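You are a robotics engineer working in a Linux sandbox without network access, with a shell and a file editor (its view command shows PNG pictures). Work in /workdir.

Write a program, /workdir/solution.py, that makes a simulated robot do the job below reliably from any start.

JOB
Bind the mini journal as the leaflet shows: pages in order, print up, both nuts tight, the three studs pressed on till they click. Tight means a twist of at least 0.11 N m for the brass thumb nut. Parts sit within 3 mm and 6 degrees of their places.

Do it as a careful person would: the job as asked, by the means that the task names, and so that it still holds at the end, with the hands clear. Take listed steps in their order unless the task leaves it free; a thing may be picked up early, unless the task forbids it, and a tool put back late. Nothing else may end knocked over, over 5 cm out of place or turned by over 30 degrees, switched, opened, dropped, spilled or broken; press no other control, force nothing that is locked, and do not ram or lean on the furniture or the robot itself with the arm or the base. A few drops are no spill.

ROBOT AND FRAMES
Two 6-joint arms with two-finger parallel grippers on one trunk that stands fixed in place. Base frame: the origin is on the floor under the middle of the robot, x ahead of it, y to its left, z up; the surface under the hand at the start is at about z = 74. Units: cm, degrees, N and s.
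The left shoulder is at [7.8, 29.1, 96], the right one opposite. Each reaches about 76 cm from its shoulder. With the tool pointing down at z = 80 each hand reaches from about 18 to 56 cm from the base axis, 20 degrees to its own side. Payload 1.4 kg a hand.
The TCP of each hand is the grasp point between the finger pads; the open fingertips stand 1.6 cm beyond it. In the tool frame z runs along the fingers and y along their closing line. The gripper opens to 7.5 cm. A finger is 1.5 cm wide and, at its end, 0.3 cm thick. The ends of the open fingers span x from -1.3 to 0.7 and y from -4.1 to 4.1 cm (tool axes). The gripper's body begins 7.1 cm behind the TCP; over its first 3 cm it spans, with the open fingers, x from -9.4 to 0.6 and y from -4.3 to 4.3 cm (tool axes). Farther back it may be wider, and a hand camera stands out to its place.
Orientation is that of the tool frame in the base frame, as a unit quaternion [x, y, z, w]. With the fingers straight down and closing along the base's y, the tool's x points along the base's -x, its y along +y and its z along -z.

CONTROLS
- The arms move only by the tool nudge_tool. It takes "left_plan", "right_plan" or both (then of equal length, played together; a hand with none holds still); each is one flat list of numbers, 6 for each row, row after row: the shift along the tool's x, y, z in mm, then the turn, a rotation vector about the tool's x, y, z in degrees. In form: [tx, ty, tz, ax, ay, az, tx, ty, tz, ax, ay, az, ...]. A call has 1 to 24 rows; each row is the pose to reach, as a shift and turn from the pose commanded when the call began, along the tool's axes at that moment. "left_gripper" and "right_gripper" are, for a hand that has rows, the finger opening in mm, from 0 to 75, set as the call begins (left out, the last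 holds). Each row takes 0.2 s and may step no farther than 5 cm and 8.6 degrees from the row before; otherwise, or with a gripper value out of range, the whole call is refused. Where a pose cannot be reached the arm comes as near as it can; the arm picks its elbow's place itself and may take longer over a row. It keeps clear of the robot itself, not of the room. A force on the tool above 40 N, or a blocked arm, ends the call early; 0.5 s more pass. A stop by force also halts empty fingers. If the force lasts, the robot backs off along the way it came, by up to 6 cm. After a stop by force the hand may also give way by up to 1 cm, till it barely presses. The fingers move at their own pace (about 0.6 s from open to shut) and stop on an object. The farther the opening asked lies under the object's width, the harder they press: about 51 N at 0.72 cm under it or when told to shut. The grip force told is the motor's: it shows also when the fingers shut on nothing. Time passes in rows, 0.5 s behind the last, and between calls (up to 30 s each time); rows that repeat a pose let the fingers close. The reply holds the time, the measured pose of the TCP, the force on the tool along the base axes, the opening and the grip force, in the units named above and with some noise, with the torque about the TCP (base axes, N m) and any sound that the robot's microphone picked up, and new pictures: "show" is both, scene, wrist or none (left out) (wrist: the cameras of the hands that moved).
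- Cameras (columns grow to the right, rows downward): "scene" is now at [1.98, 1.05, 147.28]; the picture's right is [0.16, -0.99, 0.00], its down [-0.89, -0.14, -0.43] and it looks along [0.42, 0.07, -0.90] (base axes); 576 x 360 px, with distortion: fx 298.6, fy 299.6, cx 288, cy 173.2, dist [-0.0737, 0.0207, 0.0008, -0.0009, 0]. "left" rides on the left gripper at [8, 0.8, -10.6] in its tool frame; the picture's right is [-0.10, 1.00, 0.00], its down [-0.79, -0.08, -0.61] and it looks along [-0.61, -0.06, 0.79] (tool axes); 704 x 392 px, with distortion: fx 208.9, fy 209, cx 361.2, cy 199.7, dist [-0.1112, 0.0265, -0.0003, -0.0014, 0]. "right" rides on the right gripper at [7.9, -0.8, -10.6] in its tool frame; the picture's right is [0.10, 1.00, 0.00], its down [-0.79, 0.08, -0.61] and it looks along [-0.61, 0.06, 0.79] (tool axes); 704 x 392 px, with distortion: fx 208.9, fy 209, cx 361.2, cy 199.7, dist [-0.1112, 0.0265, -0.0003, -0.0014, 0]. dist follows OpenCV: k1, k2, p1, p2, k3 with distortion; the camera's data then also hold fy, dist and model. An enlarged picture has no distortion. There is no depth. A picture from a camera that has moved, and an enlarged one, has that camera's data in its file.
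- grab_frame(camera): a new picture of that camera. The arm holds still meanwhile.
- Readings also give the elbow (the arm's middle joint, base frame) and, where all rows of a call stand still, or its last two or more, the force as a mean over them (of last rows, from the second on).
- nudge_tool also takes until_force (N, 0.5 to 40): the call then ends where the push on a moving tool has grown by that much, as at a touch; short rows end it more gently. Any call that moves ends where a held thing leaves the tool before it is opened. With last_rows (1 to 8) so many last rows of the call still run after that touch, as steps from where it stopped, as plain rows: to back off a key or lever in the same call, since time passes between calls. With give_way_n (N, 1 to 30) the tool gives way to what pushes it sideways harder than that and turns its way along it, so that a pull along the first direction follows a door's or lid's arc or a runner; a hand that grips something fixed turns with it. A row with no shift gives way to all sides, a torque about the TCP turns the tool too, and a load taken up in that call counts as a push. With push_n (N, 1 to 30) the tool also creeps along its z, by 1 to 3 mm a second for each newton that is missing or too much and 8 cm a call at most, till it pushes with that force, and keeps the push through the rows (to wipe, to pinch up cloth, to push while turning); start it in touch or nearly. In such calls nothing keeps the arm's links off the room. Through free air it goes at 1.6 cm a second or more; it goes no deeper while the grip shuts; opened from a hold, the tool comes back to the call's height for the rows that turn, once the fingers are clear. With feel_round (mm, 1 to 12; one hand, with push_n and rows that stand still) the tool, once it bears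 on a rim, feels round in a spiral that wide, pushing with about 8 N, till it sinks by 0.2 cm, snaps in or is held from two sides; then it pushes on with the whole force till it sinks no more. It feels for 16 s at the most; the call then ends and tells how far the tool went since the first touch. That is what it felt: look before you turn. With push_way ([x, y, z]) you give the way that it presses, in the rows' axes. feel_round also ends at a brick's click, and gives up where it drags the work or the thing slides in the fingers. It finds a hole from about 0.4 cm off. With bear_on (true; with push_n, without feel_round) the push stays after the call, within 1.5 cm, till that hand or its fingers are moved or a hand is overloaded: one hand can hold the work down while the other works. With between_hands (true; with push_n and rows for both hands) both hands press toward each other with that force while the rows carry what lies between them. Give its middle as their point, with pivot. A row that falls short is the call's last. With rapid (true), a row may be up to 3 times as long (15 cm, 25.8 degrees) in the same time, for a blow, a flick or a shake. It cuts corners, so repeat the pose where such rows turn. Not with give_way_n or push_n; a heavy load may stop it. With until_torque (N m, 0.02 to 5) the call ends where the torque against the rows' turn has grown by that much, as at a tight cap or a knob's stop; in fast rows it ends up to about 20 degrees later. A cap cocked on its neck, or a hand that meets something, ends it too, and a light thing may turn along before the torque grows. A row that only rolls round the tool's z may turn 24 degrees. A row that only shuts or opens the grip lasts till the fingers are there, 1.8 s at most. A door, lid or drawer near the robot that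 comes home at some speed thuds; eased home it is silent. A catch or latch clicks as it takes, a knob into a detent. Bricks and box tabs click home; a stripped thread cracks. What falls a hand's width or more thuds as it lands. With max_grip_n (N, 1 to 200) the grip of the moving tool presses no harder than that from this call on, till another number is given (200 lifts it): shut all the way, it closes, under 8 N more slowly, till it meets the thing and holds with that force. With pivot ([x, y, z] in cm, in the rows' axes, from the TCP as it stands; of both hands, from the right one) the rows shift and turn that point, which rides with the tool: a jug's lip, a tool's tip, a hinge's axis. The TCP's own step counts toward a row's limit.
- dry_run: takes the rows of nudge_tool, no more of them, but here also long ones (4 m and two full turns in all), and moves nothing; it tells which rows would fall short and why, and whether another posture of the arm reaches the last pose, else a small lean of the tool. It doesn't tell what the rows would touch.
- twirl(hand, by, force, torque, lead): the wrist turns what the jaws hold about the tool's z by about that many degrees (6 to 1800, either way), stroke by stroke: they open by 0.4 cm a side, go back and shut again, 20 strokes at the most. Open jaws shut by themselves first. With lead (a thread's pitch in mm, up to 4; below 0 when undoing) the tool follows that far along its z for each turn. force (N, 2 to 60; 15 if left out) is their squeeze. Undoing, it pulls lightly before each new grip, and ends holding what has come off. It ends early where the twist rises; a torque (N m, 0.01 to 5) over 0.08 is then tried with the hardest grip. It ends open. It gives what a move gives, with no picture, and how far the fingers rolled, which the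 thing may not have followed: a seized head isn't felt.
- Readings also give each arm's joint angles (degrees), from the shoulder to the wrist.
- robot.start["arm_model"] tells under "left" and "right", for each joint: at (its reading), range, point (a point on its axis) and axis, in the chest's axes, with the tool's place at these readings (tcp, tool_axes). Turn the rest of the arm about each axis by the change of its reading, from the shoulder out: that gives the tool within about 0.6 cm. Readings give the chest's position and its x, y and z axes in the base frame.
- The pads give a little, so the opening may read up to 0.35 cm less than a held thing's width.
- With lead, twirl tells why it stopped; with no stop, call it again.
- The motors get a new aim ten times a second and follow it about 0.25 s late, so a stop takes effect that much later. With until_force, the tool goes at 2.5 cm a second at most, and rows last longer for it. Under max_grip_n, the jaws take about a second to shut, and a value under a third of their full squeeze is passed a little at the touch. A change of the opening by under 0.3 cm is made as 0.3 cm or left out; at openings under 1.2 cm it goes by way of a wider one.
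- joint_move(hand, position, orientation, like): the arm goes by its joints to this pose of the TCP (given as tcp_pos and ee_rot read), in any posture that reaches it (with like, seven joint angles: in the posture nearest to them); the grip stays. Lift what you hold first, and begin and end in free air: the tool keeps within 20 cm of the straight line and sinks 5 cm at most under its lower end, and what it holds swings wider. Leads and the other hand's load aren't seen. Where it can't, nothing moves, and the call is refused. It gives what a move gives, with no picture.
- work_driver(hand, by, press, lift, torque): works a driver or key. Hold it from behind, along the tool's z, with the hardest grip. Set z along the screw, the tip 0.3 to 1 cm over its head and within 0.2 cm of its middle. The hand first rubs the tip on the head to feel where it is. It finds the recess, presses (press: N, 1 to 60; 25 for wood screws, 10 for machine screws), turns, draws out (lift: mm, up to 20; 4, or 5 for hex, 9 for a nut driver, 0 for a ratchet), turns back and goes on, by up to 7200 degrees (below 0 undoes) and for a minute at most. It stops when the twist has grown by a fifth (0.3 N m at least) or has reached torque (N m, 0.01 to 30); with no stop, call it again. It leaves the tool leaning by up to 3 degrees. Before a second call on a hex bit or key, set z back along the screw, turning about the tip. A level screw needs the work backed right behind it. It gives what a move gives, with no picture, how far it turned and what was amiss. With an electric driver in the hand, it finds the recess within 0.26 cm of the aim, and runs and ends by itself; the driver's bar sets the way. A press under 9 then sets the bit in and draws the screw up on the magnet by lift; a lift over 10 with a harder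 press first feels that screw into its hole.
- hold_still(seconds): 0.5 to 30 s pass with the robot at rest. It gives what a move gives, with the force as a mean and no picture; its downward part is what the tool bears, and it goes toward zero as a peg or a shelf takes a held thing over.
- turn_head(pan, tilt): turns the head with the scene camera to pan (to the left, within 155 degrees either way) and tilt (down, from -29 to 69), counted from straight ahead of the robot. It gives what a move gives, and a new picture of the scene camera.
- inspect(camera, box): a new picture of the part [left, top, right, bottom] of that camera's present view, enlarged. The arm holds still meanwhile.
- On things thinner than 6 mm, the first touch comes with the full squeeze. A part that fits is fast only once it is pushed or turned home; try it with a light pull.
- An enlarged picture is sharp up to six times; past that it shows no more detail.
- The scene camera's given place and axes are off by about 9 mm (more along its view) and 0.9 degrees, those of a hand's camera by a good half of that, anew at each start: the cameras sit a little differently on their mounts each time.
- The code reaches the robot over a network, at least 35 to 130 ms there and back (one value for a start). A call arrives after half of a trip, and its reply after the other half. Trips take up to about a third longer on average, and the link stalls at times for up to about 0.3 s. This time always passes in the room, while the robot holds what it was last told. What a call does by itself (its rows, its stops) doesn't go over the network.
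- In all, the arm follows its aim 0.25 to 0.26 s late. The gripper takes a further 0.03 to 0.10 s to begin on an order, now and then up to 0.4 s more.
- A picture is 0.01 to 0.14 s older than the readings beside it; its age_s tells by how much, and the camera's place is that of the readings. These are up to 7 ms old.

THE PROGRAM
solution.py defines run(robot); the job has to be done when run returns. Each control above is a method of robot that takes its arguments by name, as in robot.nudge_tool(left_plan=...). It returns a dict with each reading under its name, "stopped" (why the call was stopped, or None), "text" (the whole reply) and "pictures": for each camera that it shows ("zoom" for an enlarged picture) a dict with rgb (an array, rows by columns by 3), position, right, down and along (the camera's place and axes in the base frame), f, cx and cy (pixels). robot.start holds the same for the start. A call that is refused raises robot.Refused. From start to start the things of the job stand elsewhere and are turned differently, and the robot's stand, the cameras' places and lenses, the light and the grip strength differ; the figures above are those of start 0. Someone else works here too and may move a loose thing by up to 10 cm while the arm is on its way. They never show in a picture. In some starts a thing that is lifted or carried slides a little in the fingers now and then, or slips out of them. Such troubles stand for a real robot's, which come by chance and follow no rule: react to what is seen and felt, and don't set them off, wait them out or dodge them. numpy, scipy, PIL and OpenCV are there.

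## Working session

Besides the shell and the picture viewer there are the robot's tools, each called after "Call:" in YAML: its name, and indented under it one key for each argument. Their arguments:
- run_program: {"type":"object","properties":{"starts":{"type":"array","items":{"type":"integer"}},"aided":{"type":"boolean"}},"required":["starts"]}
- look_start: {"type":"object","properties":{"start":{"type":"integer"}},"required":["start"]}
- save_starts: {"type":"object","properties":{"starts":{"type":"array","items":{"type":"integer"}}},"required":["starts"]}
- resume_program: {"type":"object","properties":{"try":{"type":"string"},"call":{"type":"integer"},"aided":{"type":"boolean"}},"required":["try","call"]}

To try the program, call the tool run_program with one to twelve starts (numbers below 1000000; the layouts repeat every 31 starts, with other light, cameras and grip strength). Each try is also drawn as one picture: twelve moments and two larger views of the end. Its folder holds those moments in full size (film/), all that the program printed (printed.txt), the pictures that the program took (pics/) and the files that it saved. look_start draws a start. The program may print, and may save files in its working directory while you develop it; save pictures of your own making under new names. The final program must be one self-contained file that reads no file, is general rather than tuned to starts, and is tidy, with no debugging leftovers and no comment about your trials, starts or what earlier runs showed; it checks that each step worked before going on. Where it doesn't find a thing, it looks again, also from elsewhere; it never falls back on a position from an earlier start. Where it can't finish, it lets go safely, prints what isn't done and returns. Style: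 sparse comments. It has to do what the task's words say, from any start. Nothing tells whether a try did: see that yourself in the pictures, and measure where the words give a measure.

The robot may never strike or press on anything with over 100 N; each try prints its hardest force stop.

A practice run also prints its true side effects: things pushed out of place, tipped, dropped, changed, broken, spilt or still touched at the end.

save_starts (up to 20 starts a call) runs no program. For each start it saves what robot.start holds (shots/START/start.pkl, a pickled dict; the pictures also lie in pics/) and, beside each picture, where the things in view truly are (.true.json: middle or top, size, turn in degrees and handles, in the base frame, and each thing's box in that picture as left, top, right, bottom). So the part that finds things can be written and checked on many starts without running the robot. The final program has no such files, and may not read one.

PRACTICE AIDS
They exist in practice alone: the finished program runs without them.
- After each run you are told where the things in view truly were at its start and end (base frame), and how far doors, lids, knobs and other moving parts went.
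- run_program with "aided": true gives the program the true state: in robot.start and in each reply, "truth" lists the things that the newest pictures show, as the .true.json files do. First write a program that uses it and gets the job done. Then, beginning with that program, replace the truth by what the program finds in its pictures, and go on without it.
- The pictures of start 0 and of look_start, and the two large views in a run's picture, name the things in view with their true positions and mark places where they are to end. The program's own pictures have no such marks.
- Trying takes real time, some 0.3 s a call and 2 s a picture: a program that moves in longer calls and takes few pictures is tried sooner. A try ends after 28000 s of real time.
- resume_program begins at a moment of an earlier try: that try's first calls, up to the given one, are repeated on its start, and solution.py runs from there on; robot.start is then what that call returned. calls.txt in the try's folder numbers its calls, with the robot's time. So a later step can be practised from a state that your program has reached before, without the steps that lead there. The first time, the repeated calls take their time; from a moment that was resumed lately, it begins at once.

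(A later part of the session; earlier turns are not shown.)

```bash
cd /workdir && cat src/d_things.py
```

```text
def tones(rgb, grey):
    return np.log((rgb + 8) / (grey + 8))


def circle(radius, z, count=40):
    a = np.arange(count) * 2 * np.pi / count
    return np.c_[radius * np.cos(a), radius * np.sin(a), np.full(count, z)]


def edges_near(view, uv, out, span, like=None, plain=0.0):
    """The edges within span pixels of uv along out, and their weights.

    With like, those where it falls count fully, and other strong ones by plain.
    """
    k = np.arange(-2 * span - 6, 2 * span + 7) / 2
    beside = np.array([[-1.3], [0], [1.3]]) * (out[:, ::-1] * [1, -1])[:, None, None]
    profile = view.sample(uv[:, None, None] + k[:, None, None] * out[:, None, None] + beside).mean(2)
    rise = norm(profile[:, 8:-4] - profile[:, 4:-8], axis=2) / view.grey.mean()
    score = np.sqrt(rise) * np.exp(-0.5 * (k[6:-6] / span) ** 2)
    if like is None:
        score *= 0.5 * (rise > 0.06)
    else:
        likes = like(profile)
        score *= np.maximum(likes[:, :-12], plain * (rise > 0.1)) * (1.02 - likes[:, 12:])
    score = score[:, 1:-1] * (rise[:, 1:-1] >= rise[:, :-2]) * (rise[:, 1:-1] > rise[:, 2:])
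    rows, i = np.arange(len(uv)), score.argmax(1)
    before, peak, after = rise[rows, i], rise[rows, i + 1], rise[rows, i + 2]
    offset = k[i + 7] + 0.25 * (before - after) / np.minimum(before - 2 * peak + after, -1e-9)
    weight = np.minimum(score[rows, i] / 0.25, 1) * (score[rows, i] > 0.04) * view.inside(uv, span + 4)
    return uv + (offset * (weight > 0))[:, None] * out, weight


class Thing:
    """Something whose pose T is fitted to its edges in pictures.

    Its marks are, for each piece of edge: its point, how that may swell, the number of its edge,
    the way out of it in the picture, and the pixel and weight of the edge found there.
    In the fingers it may shift and turn by slip, and the share hidden of its edges doesn't show.
    """

    T = view = None
    refuted, failed, astray, certain = (), (), False, False

    def fit(self, views, prior, sigma, start=None):
        """The pose, and the share of its edges that the pictures bear out."""
        T = prior if start is None else start
        for reach, noise, give in ((0.4, 3.5, 0.2), (0.3, 2.0, 0.2), (0.18, 1.1, 0.6), (0.11, 0.6, 1), (0.09, 0.5, 1)):
            spans = [int(np.clip(reach * view.f[0] / norm(T[:3, 3] - view.T[:3, 3]), 3, 25)) for view in views]
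            marks = [self.marks(view, T, span, reach < 0.15) for view, span in zip(views, spans)]
            edge, weight = (np.concatenate([m[i] for m in marks]) for i in (2, 5))
            swells = np.ones(marks[0][1].shape[2])

            def misses(step):
                pose = moved(T, step[:6])
                return np.concatenate([((view.project(carry(pose, points + swell @ step[6:])) - found) * out).sum(1)
                                       for view, (points, swell, _, out, found, _) in zip(views, marks)]) / noise

            step = best_step(misses, 0.7 * weight, np.r_[gap(T, prior), 0 * swells], np.r_[sigma, give * swells])
            good = (np.abs(misses(step)) < 2.8) & (weight > 0)
            T = moved(T, step[:6])
        counts = np.bincount(edge, minlength=6)
        self.shares = np.where(counts > 0, np.bincount(edge, good, 6) / np.maximum(counts, 1), np.nan)
        return T, self.sureness()

    def find(self, views, prior, sigma, *wider, hidden=0.0):
        """The pose within sigma of prior or, where the pictures speak against that, within a wider spread.

        hidden is the share of its edges that isn't expected to show.
        """
        T, sureness = self.fit(views, prior, sigma)
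        for spread in wider:
            strained = norm(gap(T, prior) / sigma) > 4.5
            if sureness < 0.85 * (1 - hidden) or strained:
                fits = [self.fit(views, prior, spread, start) for start in [T] + self.search(views, prior, spread)]
                best = max(fits, key=lambda fit: fit[1])
                if strained or best[1] > sureness + 0.07:
                    (T, sureness), sigma = best, spread
        self.sure = sureness
        if sureness < self.least_sure * (1 - hidden):
            raise Trouble(f"the {self.name} isn't where it was expected")
        return T


class Sheet(Thing):
    """A page, the cover or the strip. Its frame lies in the middle of its top, y toward the spine."""

    least_sure, slip, hidden = 0.45, [0.15, 0.3, 0.4, 3, 6, 3], 0.0

    def __init__(self, name, width, length, colour, thickness=0.16, margin=0.9):
        self.name, self.width, self.length, self.thickness = name, width, length, thickness
        self.colour, self.spare = np.array(colour), 0.04
        self.holes = np.array([[x, width / 2 - margin, 0] for x in (-POST_X, POST_X)])
        self.shell = np.array([[x * length / 2, y * width / 2, 0] for x in (-1, 1) for y in (-1, 1)])
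        xs = np.linspace(0.4 - length / 2, length / 2 - 0.4, 30)
        ys = np.linspace(0.35 - width / 2, width / 2 - 0.35, int(3 * width) + 2)
        edges = [(np.array([[x, s * width / 2, 0] for x in xs]), np.tile([0, s, 0], (len(xs), 1))) for s in (-1, 1)]
        edges += [(np.array([[s * length / 2, y, 0] for y in ys]), np.tile([s, 0, 0], (len(ys), 1))) for s in (-1, 1)]
        edges += [(hole + circle(0.3, 0, 16), -circle(1, 0, 16)) for hole in self.holes]
        self.points, self.normals = (np.vstack(a) for a in zip(*edges))
        self.edge = np.concatenate([[i] * len(e[0]) for i, e in enumerate(edges)])
        sides, along = np.eye(6)[self.edge, :4], np.where(self.edge < 2, *(self.points[:, :2] / self.shell[-1, :2]).T)
        vague = 0.025 if thickness < 0.2 else 0.06
        self.swell = self.normals[:, :, None] * np.c_[vague * sides, vague / 2 * sides * along[:, None], 0.03 * (self.edge > 3)][:, None]
        self.face = np.array([[x, y, 0] for x in 0.9 * xs for y in np.linspace(-0.3, 0.3, 5) * width])
        self.underside = np.vstack([self.face, self.points]) - thickness * UP

    def like(self, tone, colour=None):
        """How well tones match its colour, from 0 to 1, with allowance for shade."""
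        colour = self.colour if colour is None else colour
        light = tone.mean(-1) - colour.mean()
        vivid = norm(colour - colour.mean())
        hue = norm(tone - colour - light[..., None], axis=-1) / (0.05 + 0.25 * vivid)
        return np.exp(-0.5 * hue ** 2 - 0.5 * (light / (np.where(light < 0, 0.5, 0.2) + 0.6 * vivid)) ** 2)

    def marks(self, view, T, span, fine):
        seen = tones(view.sample(view.project(carry(T, self.face))), view.grey)
        seen = np.median(seen - seen.mean(1, keepdims=True), 0) + np.percentile(seen.mean(1), 75)
        colour = seen if self.like(seen) > 0.3 else self.colour
        points, normals = carry(T, self.points), self.normals @ T[:3, :3].T
        uv = view.project(points)
        out = unit(view.project(points + 0.02 * np.cross(T[:3, 2], normals)) - uv)[:, ::-1] * [1, -1]
        out *= np.sign((out * (view.project(points + 0.02 * normals) - uv)).sum(1, keepdims=True))
        found = edges_near(view, uv, out, span, lambda rgb: self.like(tones(rgb, view.grey), colour))
        return self.points, self.swell, self.edge, out, *found

    def matcher(self, views):
        """A function that tells, for steps from a pose, how well its outline there frames its colour, to that reach."""
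        likes = [cv2.GaussianBlur(self.like(tones(view.rgb, view.grey)).astype(np.float32), (0, 0), 1.5) for view in views]

        def match(T, steps, reach):
            depth = np.where(self.edge < 4, min(reach, self.width / 3), min(reach, 0.25))[:, None] * self.normals
            local = np.vstack([(self.points - depth)[::2], (self.points + depth)[::2], self.face[::7]]) @ T[:3, :3].T
            points = np.einsum("nij,kj->nki", turn(steps[:, 3:]), local) + T[:3, 3] + steps[:, None, :3]
            seen = np.mean([view.sample(view.project(points), like) for view, like in zip(views, likes)], axis=0)
            inner, outer, face = (part.mean(1) for part in np.split(seen, np.array([1, 2]) * len(depth[::2]), axis=1))
            return inner - outer + max(reach - 0.5, 0) * (face - outer)

        return match

    def home_in(self, match, T, spread):
        """Scatters poses about T, ever closer about those that match best."""
        random, mean, spread = np.random.default_rng(0), np.zeros(6), np.array(spread, float)
        for reach in (0.7, 0.55, 0.4, 0.3, 0.2, 0.14):
            steps = mean + spread * random.standard_normal((600, 6))
            best = steps[np.argsort(-match(T, steps, reach))[:25]]
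            mean, spread = best.mean(0), 0.15 * spread + best.std(0)
        return moved(T, best[0])

    def search(self, views, T, spread):
        T = self.home_in(self.matcher(views), T, spread)
        return [T @ frame([x, 0, 0]) for x in (0, -0.3, 0.3)]

    def size_up(self, views, place, others):
        """Finds how it lies, flat or leaning, within some 10 cm of place."""
        match, fits, start = self.matcher(views), [], frame(place * [1, 1, 0])
        steps = np.random.default_rng(0).standard_normal((8000, 6)) * [5, 5, 0, 22, 14, 22]
        below = np.einsum("nij,kj->nki", turn(steps[:, 3:]), self.underside[::7]) + start[:3, 3] + steps[:, None, :3]
        steps[:, 2] = (surface(below.reshape(-1, 3) + TABLE_Z * UP, others).reshape(len(steps), -1) - below[..., 2]).max(1)
        scores = match(start, steps, 1.0)
        for _ in range(6):
            step = steps[scores.argmax()]
            scores[norm((steps - step) / [2, 2, 2, 25, 15, 20], axis=1) < 1.3] = -9
            T = self.home_in(match, self.home_in(match, moved(start, step), [1, 1, 1, 15, 10, 12]), [0.4, 0.4, 0.4, 6, 3, 3])
            for pose in (T, T @ frame([0, 0, 0], turn([0, 0, 180]))):
                pose, sureness = self.fit(views, pose, [0.5, 0.5, 0.5, 5, 5, 5])
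                fits.append((sureness + match(pose, np.zeros((1, 6)), 0.3)[0] + 0.04 * pose[0, 0], sureness, pose))
        self.fits = sorted(fits, key=lambda fit: -fit[0])  #D
        score, sureness, T = max(fits, key=lambda fit: fit[0])
        if score < 0.8 or sureness < self.least_sure:
            raise Trouble(f"the {self.name} isn't where it was expected")
        return T

    def sureness(self):
        return self.shares.mean()

    def spot(self, views, others):
        """How well, up to about 1, and where its colour best fills its outline. Places on the jig count less."""
        xs, ys, spots = lattice(*BENCH, 0.25)
        near = lattice([-7, -7], [7, 7], 0.25)[2]
        half, best, pose = self.shell[-1, :2], 0, None
        places = [(RAIL_Z, 1.6 * ~within(spots, JIG_HALF + [1.5, 0.5])), (BOARD_Z + 1, 0.55 * within(spots, JIG_HALF + 7))]
        for view, (level, weight) in itertools.product(views, places):
            for place in self.refuted:
                weight = weight * np.where(norm(spots - place[:2], axis=-1) < 6, 0.4, 1)
            plan = view.plan(level, xs, ys)
            like = (weight * self.like(tones(plan, view.grey))).astype(np.float32)
            for yaw in range(-90, 90, 6):
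                local = near @ turn([0, 0, yaw])[:2, :2]
                inside, around = within(local, half - 0.1), within(local, half + 1.2) & ~within(local, half + 0.3)
                score = cv2.filter2D(like, -1, inside / inside.sum(), borderType=cv2.BORDER_CONSTANT)
                score -= cv2.filter2D(like + ~plan.any(-1), -1, around / around.sum(), borderType=cv2.BORDER_REPLICATE)
                i, j = np.unravel_index(score.argmax(), score.shape)
                if score[i, j] > best:
                    best, pose = score[i, j], frame([xs[i], ys[j], level + self.thickness], turn([0, 0, yaw]))
        return best, pose

    def top_at(self, points, margin=0.0):
        local = carry(inv(self.T), points)
        return within(local, self.shell[-1, :2] + margin) * (points[:, 2] - local[:, 2])


class Round(Thing):
    """A nut, stud, post or peg. Its frame lies in its middle, z along its axis toward its top.

    shape lists the rings (radius, z) that make its outline, lines the rings that show on its ends,
    bores the ends (z) that show a dark hole.
    """

    least_sure, slip, hidden = 0.4, [0.06, 0.06, 0.4, 2, 2, 2], 0.4

    def __init__(self, name, hue, shape, lines=(), bores=()):
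        self.name, self.hue, self.bores = name, np.array(hue) - 1 / 3, bores
        self.lines = [*lines, *[(0.26, z) for z in bores]]
        self.shell = self.underside = np.vstack([circle(*ring) for ring in shape])
        self.radius, self.height = self.shell[:, 0].max(), np.ptp(self.shell[:, 2])
        self.width = 2 * self.radius
        self.waist = np.linspace(*[z for radius, z in shape if radius == self.radius], 9)[:, None] * UP
        self.clicked = False

    def like(self, rgb, grey, faintest=0.3):
        """How well pixels match its hue, from 0 to 1, whatever their brightness."""
        c = rgb / grey
        c = (c - c.mean(-1, keepdims=True)) / (c.sum(-1, keepdims=True) + 0.15)
        share = c @ self.hue / (self.hue @ self.hue)
        off = norm(c - share[..., None] * self.hue, axis=-1) / norm(self.hue) / np.maximum(share, 0.3)
        return np.clip((share - faintest) / 0.33, 0, 1) * np.exp(-(off / 0.4) ** 4)

    def blob(self, rgb, grey, radius, faintest=0.28):
        """Its hue against the background's, with the glare and the holes within; radius is its own in pixels."""
        small, large = (cv2.getStructuringElement(cv2.MORPH_ELLIPSE, (2 * int(k * radius) + 1,) * 2) for k in (0.5, 1.7))
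        like, light = self.like(rgb, grey, faintest).astype(np.float32), rgb.mean(-1) + 1
        behind = cv2.morphologyEx(like, cv2.MORPH_OPEN, large)
        like = (like - behind) / np.maximum(1 - behind, 0.4)
        glare = light / np.maximum(cv2.morphologyEx(light, cv2.MORPH_OPEN, large), 1.3 * grey.mean())
        glare = np.clip(6 * (glare - 1.25), 0, 1).astype(np.float32) * cv2.dilate(like, small, iterations=3)
        return cv2.morphologyEx(np.maximum(like, glare * (rgb.max(-1) > 225)), cv2.MORPH_CLOSE, small)

    def outline(self, view, T, count=60):
        """Points on the part of its outline that is in sight, and the ways out of it in the picture."""
        uv = view.project(carry(T, self.shell))
        hull = cv2.convexHull(uv.astype(np.float32), returnPoints=False)[:, 0]
        hull = np.r_[hull, hull[0]]
        sides = np.diff(uv[hull], axis=0)
        run = np.r_[0, np.cumsum(norm(sides, axis=1))]
        at = (np.arange(count) + 0.5) / count * run[-1]
        points = np.stack([np.interp(at, run, c) for c in self.shell[hull].T], 1)
        shown = in_sight(view, carry(T, points))
        shown |= shown.sum() < 15
        return points[shown], unit(sides[np.searchsorted(run, at) - 1][shown, ::-1] * [1, -1])

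    def marks(self, view, T, span, fine):
        points, out = self.outline(view, T)
        found = edges_near(view, view.project(carry(T, points)), out, span, lambda rgb: self.like(rgb, view.grey), 0.3)
        marks, eye = [(points, np.zeros(len(out), int), out, *found)], unit(carry(inv(T), view.T[:3, 3]))
        for i, (radius, z) in enumerate(self.lines, 1):
            points = circle(radius, z, int(16 + 20 * radius))
            if fine and eye[2] * np.sign(z) > 0.25 and in_sight(view, carry(T, points)).mean() > 0.6:
                uv = view.project(carry(T, points))
                out = unit((np.roll(uv, 1, 0) - np.roll(uv, -1, 0))[:, ::-1] * [1, -1])
                found, weight = edges_near(view, uv, out, max(span // 2, 2))
                marks.append((points, np.full(len(out), i), out, found, weight * in_sight(view, carry(T, points))))
        points, *rest = (np.concatenate(a) for a in zip(*marks))
        return points, points[:, :, None] * 0.03, *rest

    def sureness(self):
        return self.shares[0]

    def matcher(self, view, place):
        """A function that shifts a pose near place, level and within reach, to where its outline best holds the blob.

        It also gives how well that is, in areas of its end.
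        """
        scale = 14 * norm(place - view.T[:3, 3]) / view.f[0] / self.radius
        corner = view.project(place) - 60 / scale
        M = np.c_[scale * np.eye(2), -scale * corner]
        crop = cv2.warpAffine(cv2.GaussianBlur(view.rgb, (0, 0), 0.4 / scale), M, (120, 120))
        votes = 2 * self.blob(crop, view.grey, 14) - 1

        def match(T, reach):
            mask = np.zeros((120, 120), np.uint8)
            uv = (view.project(carry(T, self.outline(view, T)[0])) - corner) * scale
            cv2.fillConvexPoly(mask, np.round(16 * uv).astype(np.int32), 1, shift=4)
            n = int(14 * reach / self.radius)
            score = cv2.matchTemplate(np.pad(votes, n, constant_values=-1), mask.astype(np.float32), cv2.TM_CCORR)
            shift = np.array(np.unravel_index(score.argmax(), score.shape))[::-1] - n
            return frame(view.on_level(view.project(T[:3, 3]) + shift / scale, T[2, 3]), T[:3, :3]), score.max() / 616

        return match

    def search(self, views, T, spread):
        return [self.matcher(views[0], T[:3, 3])(T, 3 * spread[0])[0]]

    def bore_shows(self, view, T):
        """Above 0 where the holes that face the camera are seen dark, below 0 where they are missing."""
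        eye, shows = unit(carry(inv(T), view.T[:3, 3])), 0
        for z in self.bores:
            hole, face = carry(T, circle(0.12, z)), carry(T, circle(0.45, z))
            dark, light = (np.median(view.sample(view.project(ring)).max(-1)) for ring in (hole, face))
            facing = np.clip(eye[2] * np.sign(z) / 0.2 - 0.7, 0, 1) * in_sight(view, hole).mean()
            shows += facing * np.clip(0.7 - dark / (light + 5), -0.3, 0.3)
        return shows

    def size_up(self, views, place, others):
        """Finds how it lies near place: upright, upside down, leaning or on its side, and on what."""
        matchers = [self.matcher(view, place) for view in views]
        pixel, fits = views[-1].project(matchers[-1](frame(place), 2.2)[0][:3, 3]), []
        lies = [(0, 0), (180, 0), *itertools.product((45, 90, 135), range(0, 360, 30))]
        for level, (tipped, way) in itertools.product({TABLE_Z, MAT_Z, *surface(place + circle(1, 0, 6), others)}, lies):
            R = turn([0, 0, way]) @ turn([0, tipped, 0])
            T = matchers[-1](frame(views[-1].on_level(pixel, level - (self.shell @ R[2]).min()), R), 0.6)[0]
            under = surface(T[:3, 3] + circle(0.8 if tipped % 90 else 0.35, 0, 6), others)
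            if np.abs(under - level).min() > 0.05 or (tipped % 90 and np.ptp(under) < 0.3):
                continue
            give, poses, score = 12 if tipped % 180 else 0.1, [], 0
            for view, match in zip(views, matchers):
                pose, sureness = self.fit([view], T, [0.4, 0.4, 0.02 + give / 80, give, give, give], match(T, 0.4)[0])
                score += match(pose, 0)[1] + self.bore_shows(view, pose) + sureness + 0.7 * np.nansum(self.shares[1:] - 0.55)
                poses.append(pose[:3, 2:])
            odd = 0.1 * (tipped > 0) + 0.2 * (12 < tilt(pose) % 90 < 78) + abs(headroom(carry(pose, self.shell), others, margin=-0.2))
            fits.append((score / len(views) - odd - 0.6 * norm(np.ptp(poses, axis=0)), sureness, pose))
        self.fits = sorted(fits, key=lambda fit: -fit[0])  #D
        score, sureness, T = max(fits, key=lambda fit: fit[0], default=(0, 0, None))
        if score < 0.5 or sureness < self.least_sure:
            raise Trouble(f"the {self.name} isn't where it was expected")
        self.certain = all(rival < score - 0.6 for rival, _, pose in fits if pose[:3, 2] @ T[:3, 2] < 0.9)
        return T

    def spot(self, views, others):
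        """How well, up to 1, and where a disc of its hue stands out best. Places behind known things count less."""
        xs, ys, spots = lattice(*BENCH, 0.15)
        away = norm(lattice([-2.4, -2.4], [2.4, 2.4], 0.15)[2], axis=-1)
        disc, ring = away < self.radius, np.abs(away - self.radius - 0.9) < 0.4
        best, pose = 0, None
        for view in views:
            plan = view.plan(MAT_Z + 0.6, xs, ys)
            blob = self.blob(plan, view.grey, self.radius / 0.15, 0.18)
            rays = np.dstack([spots, np.full(blob.shape, MAT_Z + 0.6)])[blob > 0] - view.T[:3, 3]
            for z in (75.0, 75.6, 77, 78, 80):
                at = view.T[:3, 3] + rays * (z - view.T[2, 3]) / rays[:, 2:]
                known = surface(at, others) >= z if z == 75.0 else known | (surface(at, others) >= z)
            blob[blob > 0] *= np.where(known, 0.45, 1)
            score = cv2.filter2D(blob, -1, disc / disc.sum()) - 2 * cv2.filter2D(blob + ~plan.any(-1), -1, ring / ring.sum())
            score *= within(spots - BENCH.mean(0), np.ptp(BENCH, axis=0) / 2 - 2)
            for place in [*self.refuted, *(other.T[:3, 3] for other in others if isinstance(other, Round))]:
                score *= 1 - 0.7 * (norm(spots - place[:2], axis=-1) < 1.5)
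            i, j = np.unravel_index(score.argmax(), score.shape)
            if score[i, j] > best:
                pixel = view.project([xs[i], ys[j], MAT_Z + 0.6])
                places = [view.on_level(pixel, level + self.height / 2) for level in (MAT_Z, TABLE_Z)]
                best, pose = score[i, j], frame(places[0] if within(places[0], MAT_HALF) else places[1])
        return best, pose

    def top_at(self, points, margin=0.0):
        return (norm(points[:, :2] - self.T[:2, 3], axis=1) < self.radius + 0.1 + margin) * carry(self.T, self.shell)[:, 2].max()


BRASS = (0.52, 0.37, 0.11)
POST = Round("post", BRASS, [(0.25, -0.5), (0.25, 0.35), (0.15, 0.5)], [(0.15, 0.5)])
PEG = Round("peg", BRASS, [(0.22, -0.18), (0.22, 0.09), (0.15, 0.18)], [(0.15, 0.18)])


def binding_order():
    """As the leaflet shows; the colours are logarithms against the mat's grey."""
    return [Sheet("red page", 5.6, 11.0, (0.57, -0.30, -0.45)),
            Sheet("yellow page", 5.45, 10.44, (0.72, 0.59, -0.28)),
            Sheet("blue page", 5.6, 11.0, (-0.18, 0.15, 0.53)),
            Sheet("brown page", 5.53, 10.63, (0.32, -0.01, -0.42), thickness=0.3),
            Sheet("pink page", 5.6, 11.0, (0.72, 0.35, 0.43)),
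            Sheet("green page", 5.4, 10.2, (0.01, 0.38, -0.17)),
            Sheet("orange page", 5.56, 10.83, (0.69, 0.23, -0.53)),
            Sheet("purple page", 5.46, 10.45, (0.24, -0.12, 0.32)),
            Sheet("teal page", 5.6, 11.0, (-0.47, 0.21, 0.24)),
            Sheet("cover", 5.75, 11.15, (0.73, 0.69, 0.57), thickness=0.24, margin=0.97),
            Sheet("spine strip", 1.8, 11.2, (-0.38, -0.56, -0.66))]


def nuts():
    shape = [(0.68, -0.7), (0.89, -0.2), (0.89, 0.7)]
    return [Round(f"{place} nut", BRASS, shape, shape[::2], [-0.7, 0.7]) for place in ("near", "far")]


def studs():
    """From the near peg to the far one, as the leaflet shows."""
    kinds = [("blue stud", 0.75, (0.22, 0.28, 0.5)), ("green stud", 0.85, (0.21, 0.49, 0.3)), ("red stud", 0.95, (0.61, 0.22, 0.17))]
    return [Round(name, hue, [(r - 0.05, -0.45), (r, -0.4), (r, 0.33), (r - 0.12, 0.45)], [(r - 0.22, 0.45)], [-0.45])
            for name, r, hue in kinds]
```

```bash
cd /workdir && cat src/h_bench.py src/k_job.py src/z_run.py
```

```text
PARKED = np.array([24.0, 40.0, 100.0])
SWEEP = [(13, -5), (13, 5), (0, 0), (-12, 0), (5, -24), (5, 24)]
HELD = [0.02, 0.02, 0.02, 0.2, 0.2, 0.2]
ASIDE, DITHER = np.array([0.1, 0.1, 0]), np.outer([0, 0, 0.07, -0.05], [1, 0, 0])


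class Bench:
    """What is known of the things on the bench, and the moves that all steps share. One hand works at a time."""

    def __init__(self, robot):
        self.robot = robot
        self.hands = [Hand(robot, side) for side in ("left", "right")]
        self.sheets, self.nuts, self.studs = binding_order(), nuts(), studs()
        self.things, self.done = self.sheets + self.nuts + self.studs, []
        self.hand = self.load = self.hold = self.span = self.source = self.support = self.trouble = None
        self.board = np.eye(4)
        self.head_turns = [(0, 58), (8, 64), (-8, 53)]

    def others(self, thing):
        return [other for other in self.things if other is not thing and other.T is not None]

    def level(self, count):
        """The top of the stack with that many sheets on it."""
        return BOARD_Z + sum(sheet.thickness for sheet in self.sheets[:count])

    def prepare(self):
        for hand in self.hands:
            hand.travel(tool(PARKED * [1, hand.sign, 1]), lambda T: 0, opening=7.5)
            hand.sync()
        view = self.survey()[0]
        R = turn([0, 0, heading((view.T @ inv(view.told))[:3, 0])])
        for hand in self.hands:
            hand.world = frame((view.T[:3, 3] - R @ view.told[:3, 3]) * [1, 1, 0], R)
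        for hand in sorted(self.hands, key=lambda hand: -norm(hand.shoulder[:2])):
            self.use(hand)
            self.calibrate()

    def head_views(self):
        pan, tilt = self.head_turns[0]
        self.head_turns.append(self.head_turns.pop(0))
        whole = View(self.robot.turn_head(pan=pan, tilt=tilt)["pictures"]["scene"])
        world, views = inv(find_mat(whole)), []
        for y in (0, 28, -28):
            uv = whole.project([[x, y + dy, MAT_Z] for x in BENCH[:, 0] for dy in (-17, 17)], world @ whole.told)
            box = np.clip([uv.min(0), uv.max(0)], 0, whole.size).astype(int).ravel().tolist()
            view = View(self.robot.inspect(camera="scene", box=box)["pictures"]["zoom"])
            view.T = world @ view.told
            views.append(locate(view, 1.0, 2.0))
            world = view.T @ inv(view.told)
        return views

    def survey(self):
        """Looks over the bench from the head for all that is still loose."""
        self.park()
        for _ in range(6):
            try:
                views = self.head_views()
                break
            except Trouble:
                continue
        else:
            raise Trouble("the mat doesn't show")
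        for thing in self.things:
            if thing not in self.done:
                score, T = thing.spot(views, self.others(thing))
                say("   spot", thing.name, score, T[:3, 3] if score else None) if score < 0.85 or thing.T is None and self.done else 0  #D
                if score > 0.6 and (thing.T is None or norm(T[:2, 3] - thing.T[:2, 3]) > 2):
                    thing.T, thing.view, thing.astray = T, None, bool(self.done)
        return views

    def search(self, thing):
        """Looks for a thing from the head and, while it doesn't show clearly, from the hands."""
        views, thing.astray = self.survey(), True
        for x, y in SWEEP:
            if thing.T is not None:
                return
            self.use(self.nearest_hand([x, y]))
            self.cross(self.vantage(np.array([x, y, 92.0])))
            views.append(self.hand.look([[x + dx, y + dy, MAT_Z] for dx in (-8, 8) for dy in (-14, 14)]))
            score, T = thing.spot(views[-1:], self.others(thing))
            say("   sweep", x, y, score, T[:3, 3] if score else None)  #D
            thing.T = T if score > 0.6 else None
        score, T = thing.spot(views, self.others(thing))
        if score < 0.25:
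            thing.refuted = ()
            raise Trouble(f"the {thing.name} is nowhere to be seen")
        thing.T = T

    def calibrate(self):
        """Finds the camera's place on the hand and the hand's over the mat, and checks both on the posts."""
        hand, tips = self.hand, [[PAD, y, TIP] for y in (-4.8, 4.8)]
        views = [hand.picture(carry(hand.pose, tips), 100)]
        for x, y, z in ((-9, 7, 89), (-11, 12, 91), (-7, 4, 88), (-12, 1, 90)):
            hand.forget()
            try:
                self.cross(self.vantage([x, y * hand.sign, z]))
                views.append(hand.picture(carry(hand.pose, tips), 100))
                hand.fingertips(views)
                hand.look([x + 4, y * hand.sign, MAT_Z])
                self.cross(self.vantage([-2, POST_Y, 86]))
                if self.measure_posts(hand.look([0, POST_Y, BOARD_Z])):
                    return
            except Trouble as trouble:
                say("calibrate", trouble)  #D
                continue
        raise Trouble(f"the {hand.side} hand can't find its place over the mat")

    def vantage(self, point):
        """The pose at point, or as near to it as will do, from which the camera looks on."""
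        for back, lean in ((0, 0), (0, 10), (0, 20), (3, 20), (3, 30), (6, 30), (9, 30), (12, 30)):
            yaw = self.hand.bearing(point) * min(back / 6, 1)
            goal = tool(point - turn([0, 0, self.hand.bearing(point)])[:, 0] * back, lean, yaw)
            if self.hand.elbow(goal) > 35:
                return goal
        raise Trouble("a place to look from is out of reach")

    def measure_posts(self, view):
        """Follows the back board's play in the jig. Tells whether the posts show where they should."""
        places = [self.board @ frame([x, POST_Y, POST_Z - 0.5]) for x in (-POST_X, POST_X)]
        fits = [POST.fit([view], T, [0.2, 0.2, 0.01, 0.1, 0.1, 0.1]) for T in places]
        shifts = np.array([gap(T, place)[:3] for (T, _), place in zip(fits, places)])
        say("posts", fits[0][0][:2, 3], fits[1][0][:2, 3], fits[0][1], fits[1][1], view.support)  #D
        if np.ptp(shifts[:, 0]) > 0.12:
            shifts[:, 0] = min(shifts[:, 0], key=abs)
        if min(sureness for _, sureness in fits) < 0.5 or np.abs(shifts).max() > 0.3:
            return False
        near, far = shifts + [T[:3, 3] for T in places]
        R = turn([0, 0, heading(far - near)])
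        self.board = frame(((near + far) / 2 - R @ [0, POST_Y, 0]) * [1, 1, 0], R)
        return True

    def park(self):
        if self.hand is not None:
            self.cross(self.hand.world @ tool(PARKED * [1, self.hand.sign, 1]))
            self.hand = None

    def nearest_hand(self, place):
        return min(self.hands, key=lambda hand: norm(hand.shoulder[:2] - place[:2]) - 8 * (hand is self.hand))

    def use(self, hand):
        if hand is not self.hand:
            self.park()
            self.hand = hand

    def cross(self, goal, opening=None):
        """Goes to goal over everything on the bench, low with a load so that a slip does no harm."""
        hand = self.hand
        points = np.vstack([finger_points(max(hand.width, opening or 0)), hand.body])
        if self.load is not None:
            points = np.vstack([points, carry(self.hold, self.load.shell)])
        floor = 81.0 if self.load is None else 78.5
        hand.travel(goal, lambda T: max(crossing_lift(carry(T, points), floor), hand.trunk_lift(T)), opening=opening)

    def see(self, thing, T):
        view = self.hand.look(carry(T, 1.2 * thing.shell))
        self.support = view.support
        return [view if isinstance(thing, Sheet) else self.hand.picture(T[:3, 3], 120)]

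    def grasp(self, thing, width, force):
        if not -0.6 < self.hand.grip(0, force) - width < 0.35:
            raise Trouble(f"the fingers missed the {thing.name}")
        self.load, self.hold, self.span, self.source = thing, inv(self.hand.pose) @ thing.T, width, self.hand.pose
        self.hold[1, 3], thing.T, thing.view = 0, None, None

    def watch(self, sigma=HELD, slip=None, hidden=0.0):
        """Sees where the load sits in the fingers now, and gives its pose."""
        if self.hand.width < self.span - 0.6:
            raise Trouble(f"the {self.load.name} slipped out")
        views = self.see(self.load, self.hand.pose @ self.hold)
        T = self.load.find(views, self.hand.pose @ self.hold, sigma, slip or self.load.slip, hidden=hidden + self.load.hidden)
        say("   watch", T[:3, 3], "slip", gap(T, self.hand.pose @ self.hold), self.load.sure, self.support)  #D
        self.hold = inv(self.hand.pose) @ T
        return T

    def line_up(self, entry, points, tolerance, height):
        """Brings the load to where a dip by height takes these points of it to their places at entry."""
        hand = self.hand
        for _ in range(8):
            self.watch()
            way = hand.dip_way()[0]
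            goal = moved(entry @ inv(self.hold), -height * way)
            measure = gauge(carry(entry, points), tolerance, goal[:3, 3]) @ (np.eye(6) + np.outer(way, np.eye(6)[2]))
            measure, miss = np.vstack([measure, np.diag([0, 0, 3, 0.25, 0.25, 0.1])[2:]]), gap(goal, hand.pose)
            say("   line", measure @ miss, hand.q[2])  #D
            if norm(measure @ miss) < 1.2:
                return
            if norm(miss[:3]) > 0.6 or norm(miss[3:5]) > 3:
                hand.go(goal, pace=0.7)
            else:
                hand.settle(goal, measure, 4)
        self.watch()

    def let_go(self, T, extra=0.9):
        thing, self.load = self.load, None
        thing.T = T
        self.hand.grip(self.span + extra)
        self.hand.go(raised(self.hand.pose, 4), slack=9)

    def set_down(self, goal):
        """Takes the tool to goal, or as near to it as the load and the fingers leave room for, and lets go."""
        hand, thing = self.hand, self.load
        self.cross(raised(goal, 1.2))
        with contextlib.suppress(Trouble):
            self.watch()
        points = np.vstack([carry(self.hold, thing.underside), finger_points(self.span, self.span + 0.9)])
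        goal = raised(goal, 0.12 - headroom(carry(goal, points), self.others(thing)))
        hand.go(raised(goal, 0.1), pace=0.5)
        hand.look(goal[:3, 3])
        hand.settle(goal, np.diag(1 / np.array([0.5, 0.5, 0.15, 2, 2, 4])), 5)
        say("   set down", (hand.pose @ self.hold)[:3, 3], tilt(hand.pose @ self.hold), gap(goal, hand.pose))  #D
        self.let_go(raised(hand.pose @ self.hold, -0.15))

    def closed_tips(self, point):
        """Brings the shut fingers to just above point, leaning as far as the reach asks for."""
        ways = [(hand, frame(point) @ pinch(lean, 0, 0, PAD * np.sin(np.radians(lean)))) for hand in self.hands for lean in range(0, 45, 5)]
        hand, goal = min(ways, key=lambda way: 10 * easing(way[0].elbow(way[1])) + 180 - tilt(way[1]) + 10 * (way[0] is not self.hand))
        self.use(hand)
        self.cross(raised(goal, 2), opening=0)
        hand.look(point)
        hand.go(raised(goal, 0.8), pace=0.7)
        hand.look(point)
        hand.settle(moved(goal, -0.8 * hand.dip_way()[0]), np.diag(1 / np.array([0.15, 0.15, 0.2, 3, 3, 5])), 6)


def recover(bench):
    """Frees the hand after trouble, and sets down what it still holds."""
    hand, thing = bench.hand, bench.load
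    if hand is None:
        return
    if thing is not None and hand.grip(0) < bench.span - 0.6:
        if isinstance(thing, Sheet):
            thing.T, thing.astray = hand.pose @ bench.hold, True
        thing = bench.load = None
    if thing is None and hand.width < 7:
        hand.grip(hand.width + 0.8)
    if hand.trunk_lift(hand.pose):
        hand.go(moved(hand.pose, np.r_[3.0, 0, 1, 0, 0, 0]), slack=9)
    hand.go(raised(hand.pose, 3), slack=9)
    hand.sync()
    if isinstance(thing, Sheet):
        stops = [T @ inv(bench.hold) for T in rail_stops(bench, thing)]
    else:
        stops = [] if thing is None else [landing(bench, hand, 180 - tilt(hand.pose), hand)]
    for stop in stops:
        if stop is not None and hand.elbow(stop) > 30:
            if isinstance(thing, Sheet):
                carry_sheet(bench, stop @ bench.hold)
            return bench.set_down(stop)
    if thing is not None:
        bench.set_down(bench.source)


def finish(bench, thing):
    """Works on a thing, move by move, till it is in its place. Tells whether it got there."""
    step = bind_sheet if thing in bench.sheets else screw_nut if thing in bench.nuts else press_stud
    patience = 20
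    while patience > 0:
        patience -= 1 if thing.T is not None else 3
        try:
            if bench.load is not None:
                recover(bench)
            if thing.T is None:
                bench.search(thing)
            if step(bench, thing):
                return True
        except (Trouble, ValueError, bench.robot.Refused) as trouble:
            say("TROUBLE", trouble if isinstance(trouble, Trouble) else traceback.format_exc())  #D
            bench.trouble = trouble
            with contextlib.suppress(Trouble):
                recover(bench)
    return False


def work(bench):
    for thing in bench.things:
        if thing not in bench.done:
            mark(bench)  #D
            if finish(bench, thing):
                bench.done.append(thing)
                say("DONE", thing.name)  #D
            elif thing in bench.sheets:
                return


def wind_up(bench):
    """Lets go, takes the hands clear and tells what is left undone."""
    for _ in range(3):
        try:
            if bench.load is not None:
                recover(bench)
            bench.park()
            break
        except Trouble:
            with contextlib.suppress(Trouble):
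                recover(bench)
    left = [thing.name for thing in bench.things if thing not in bench.done]
    print(f"Not done: {', '.join(left)} ({bench.trouble})." if left else "The journal is bound.")


def run(robot):
    bench = Bench(robot)
    try:
        bench.prepare()
        work(bench)
    except (Trouble, robot.Refused) as trouble:
        bench.trouble = trouble
    wind_up(bench)
```

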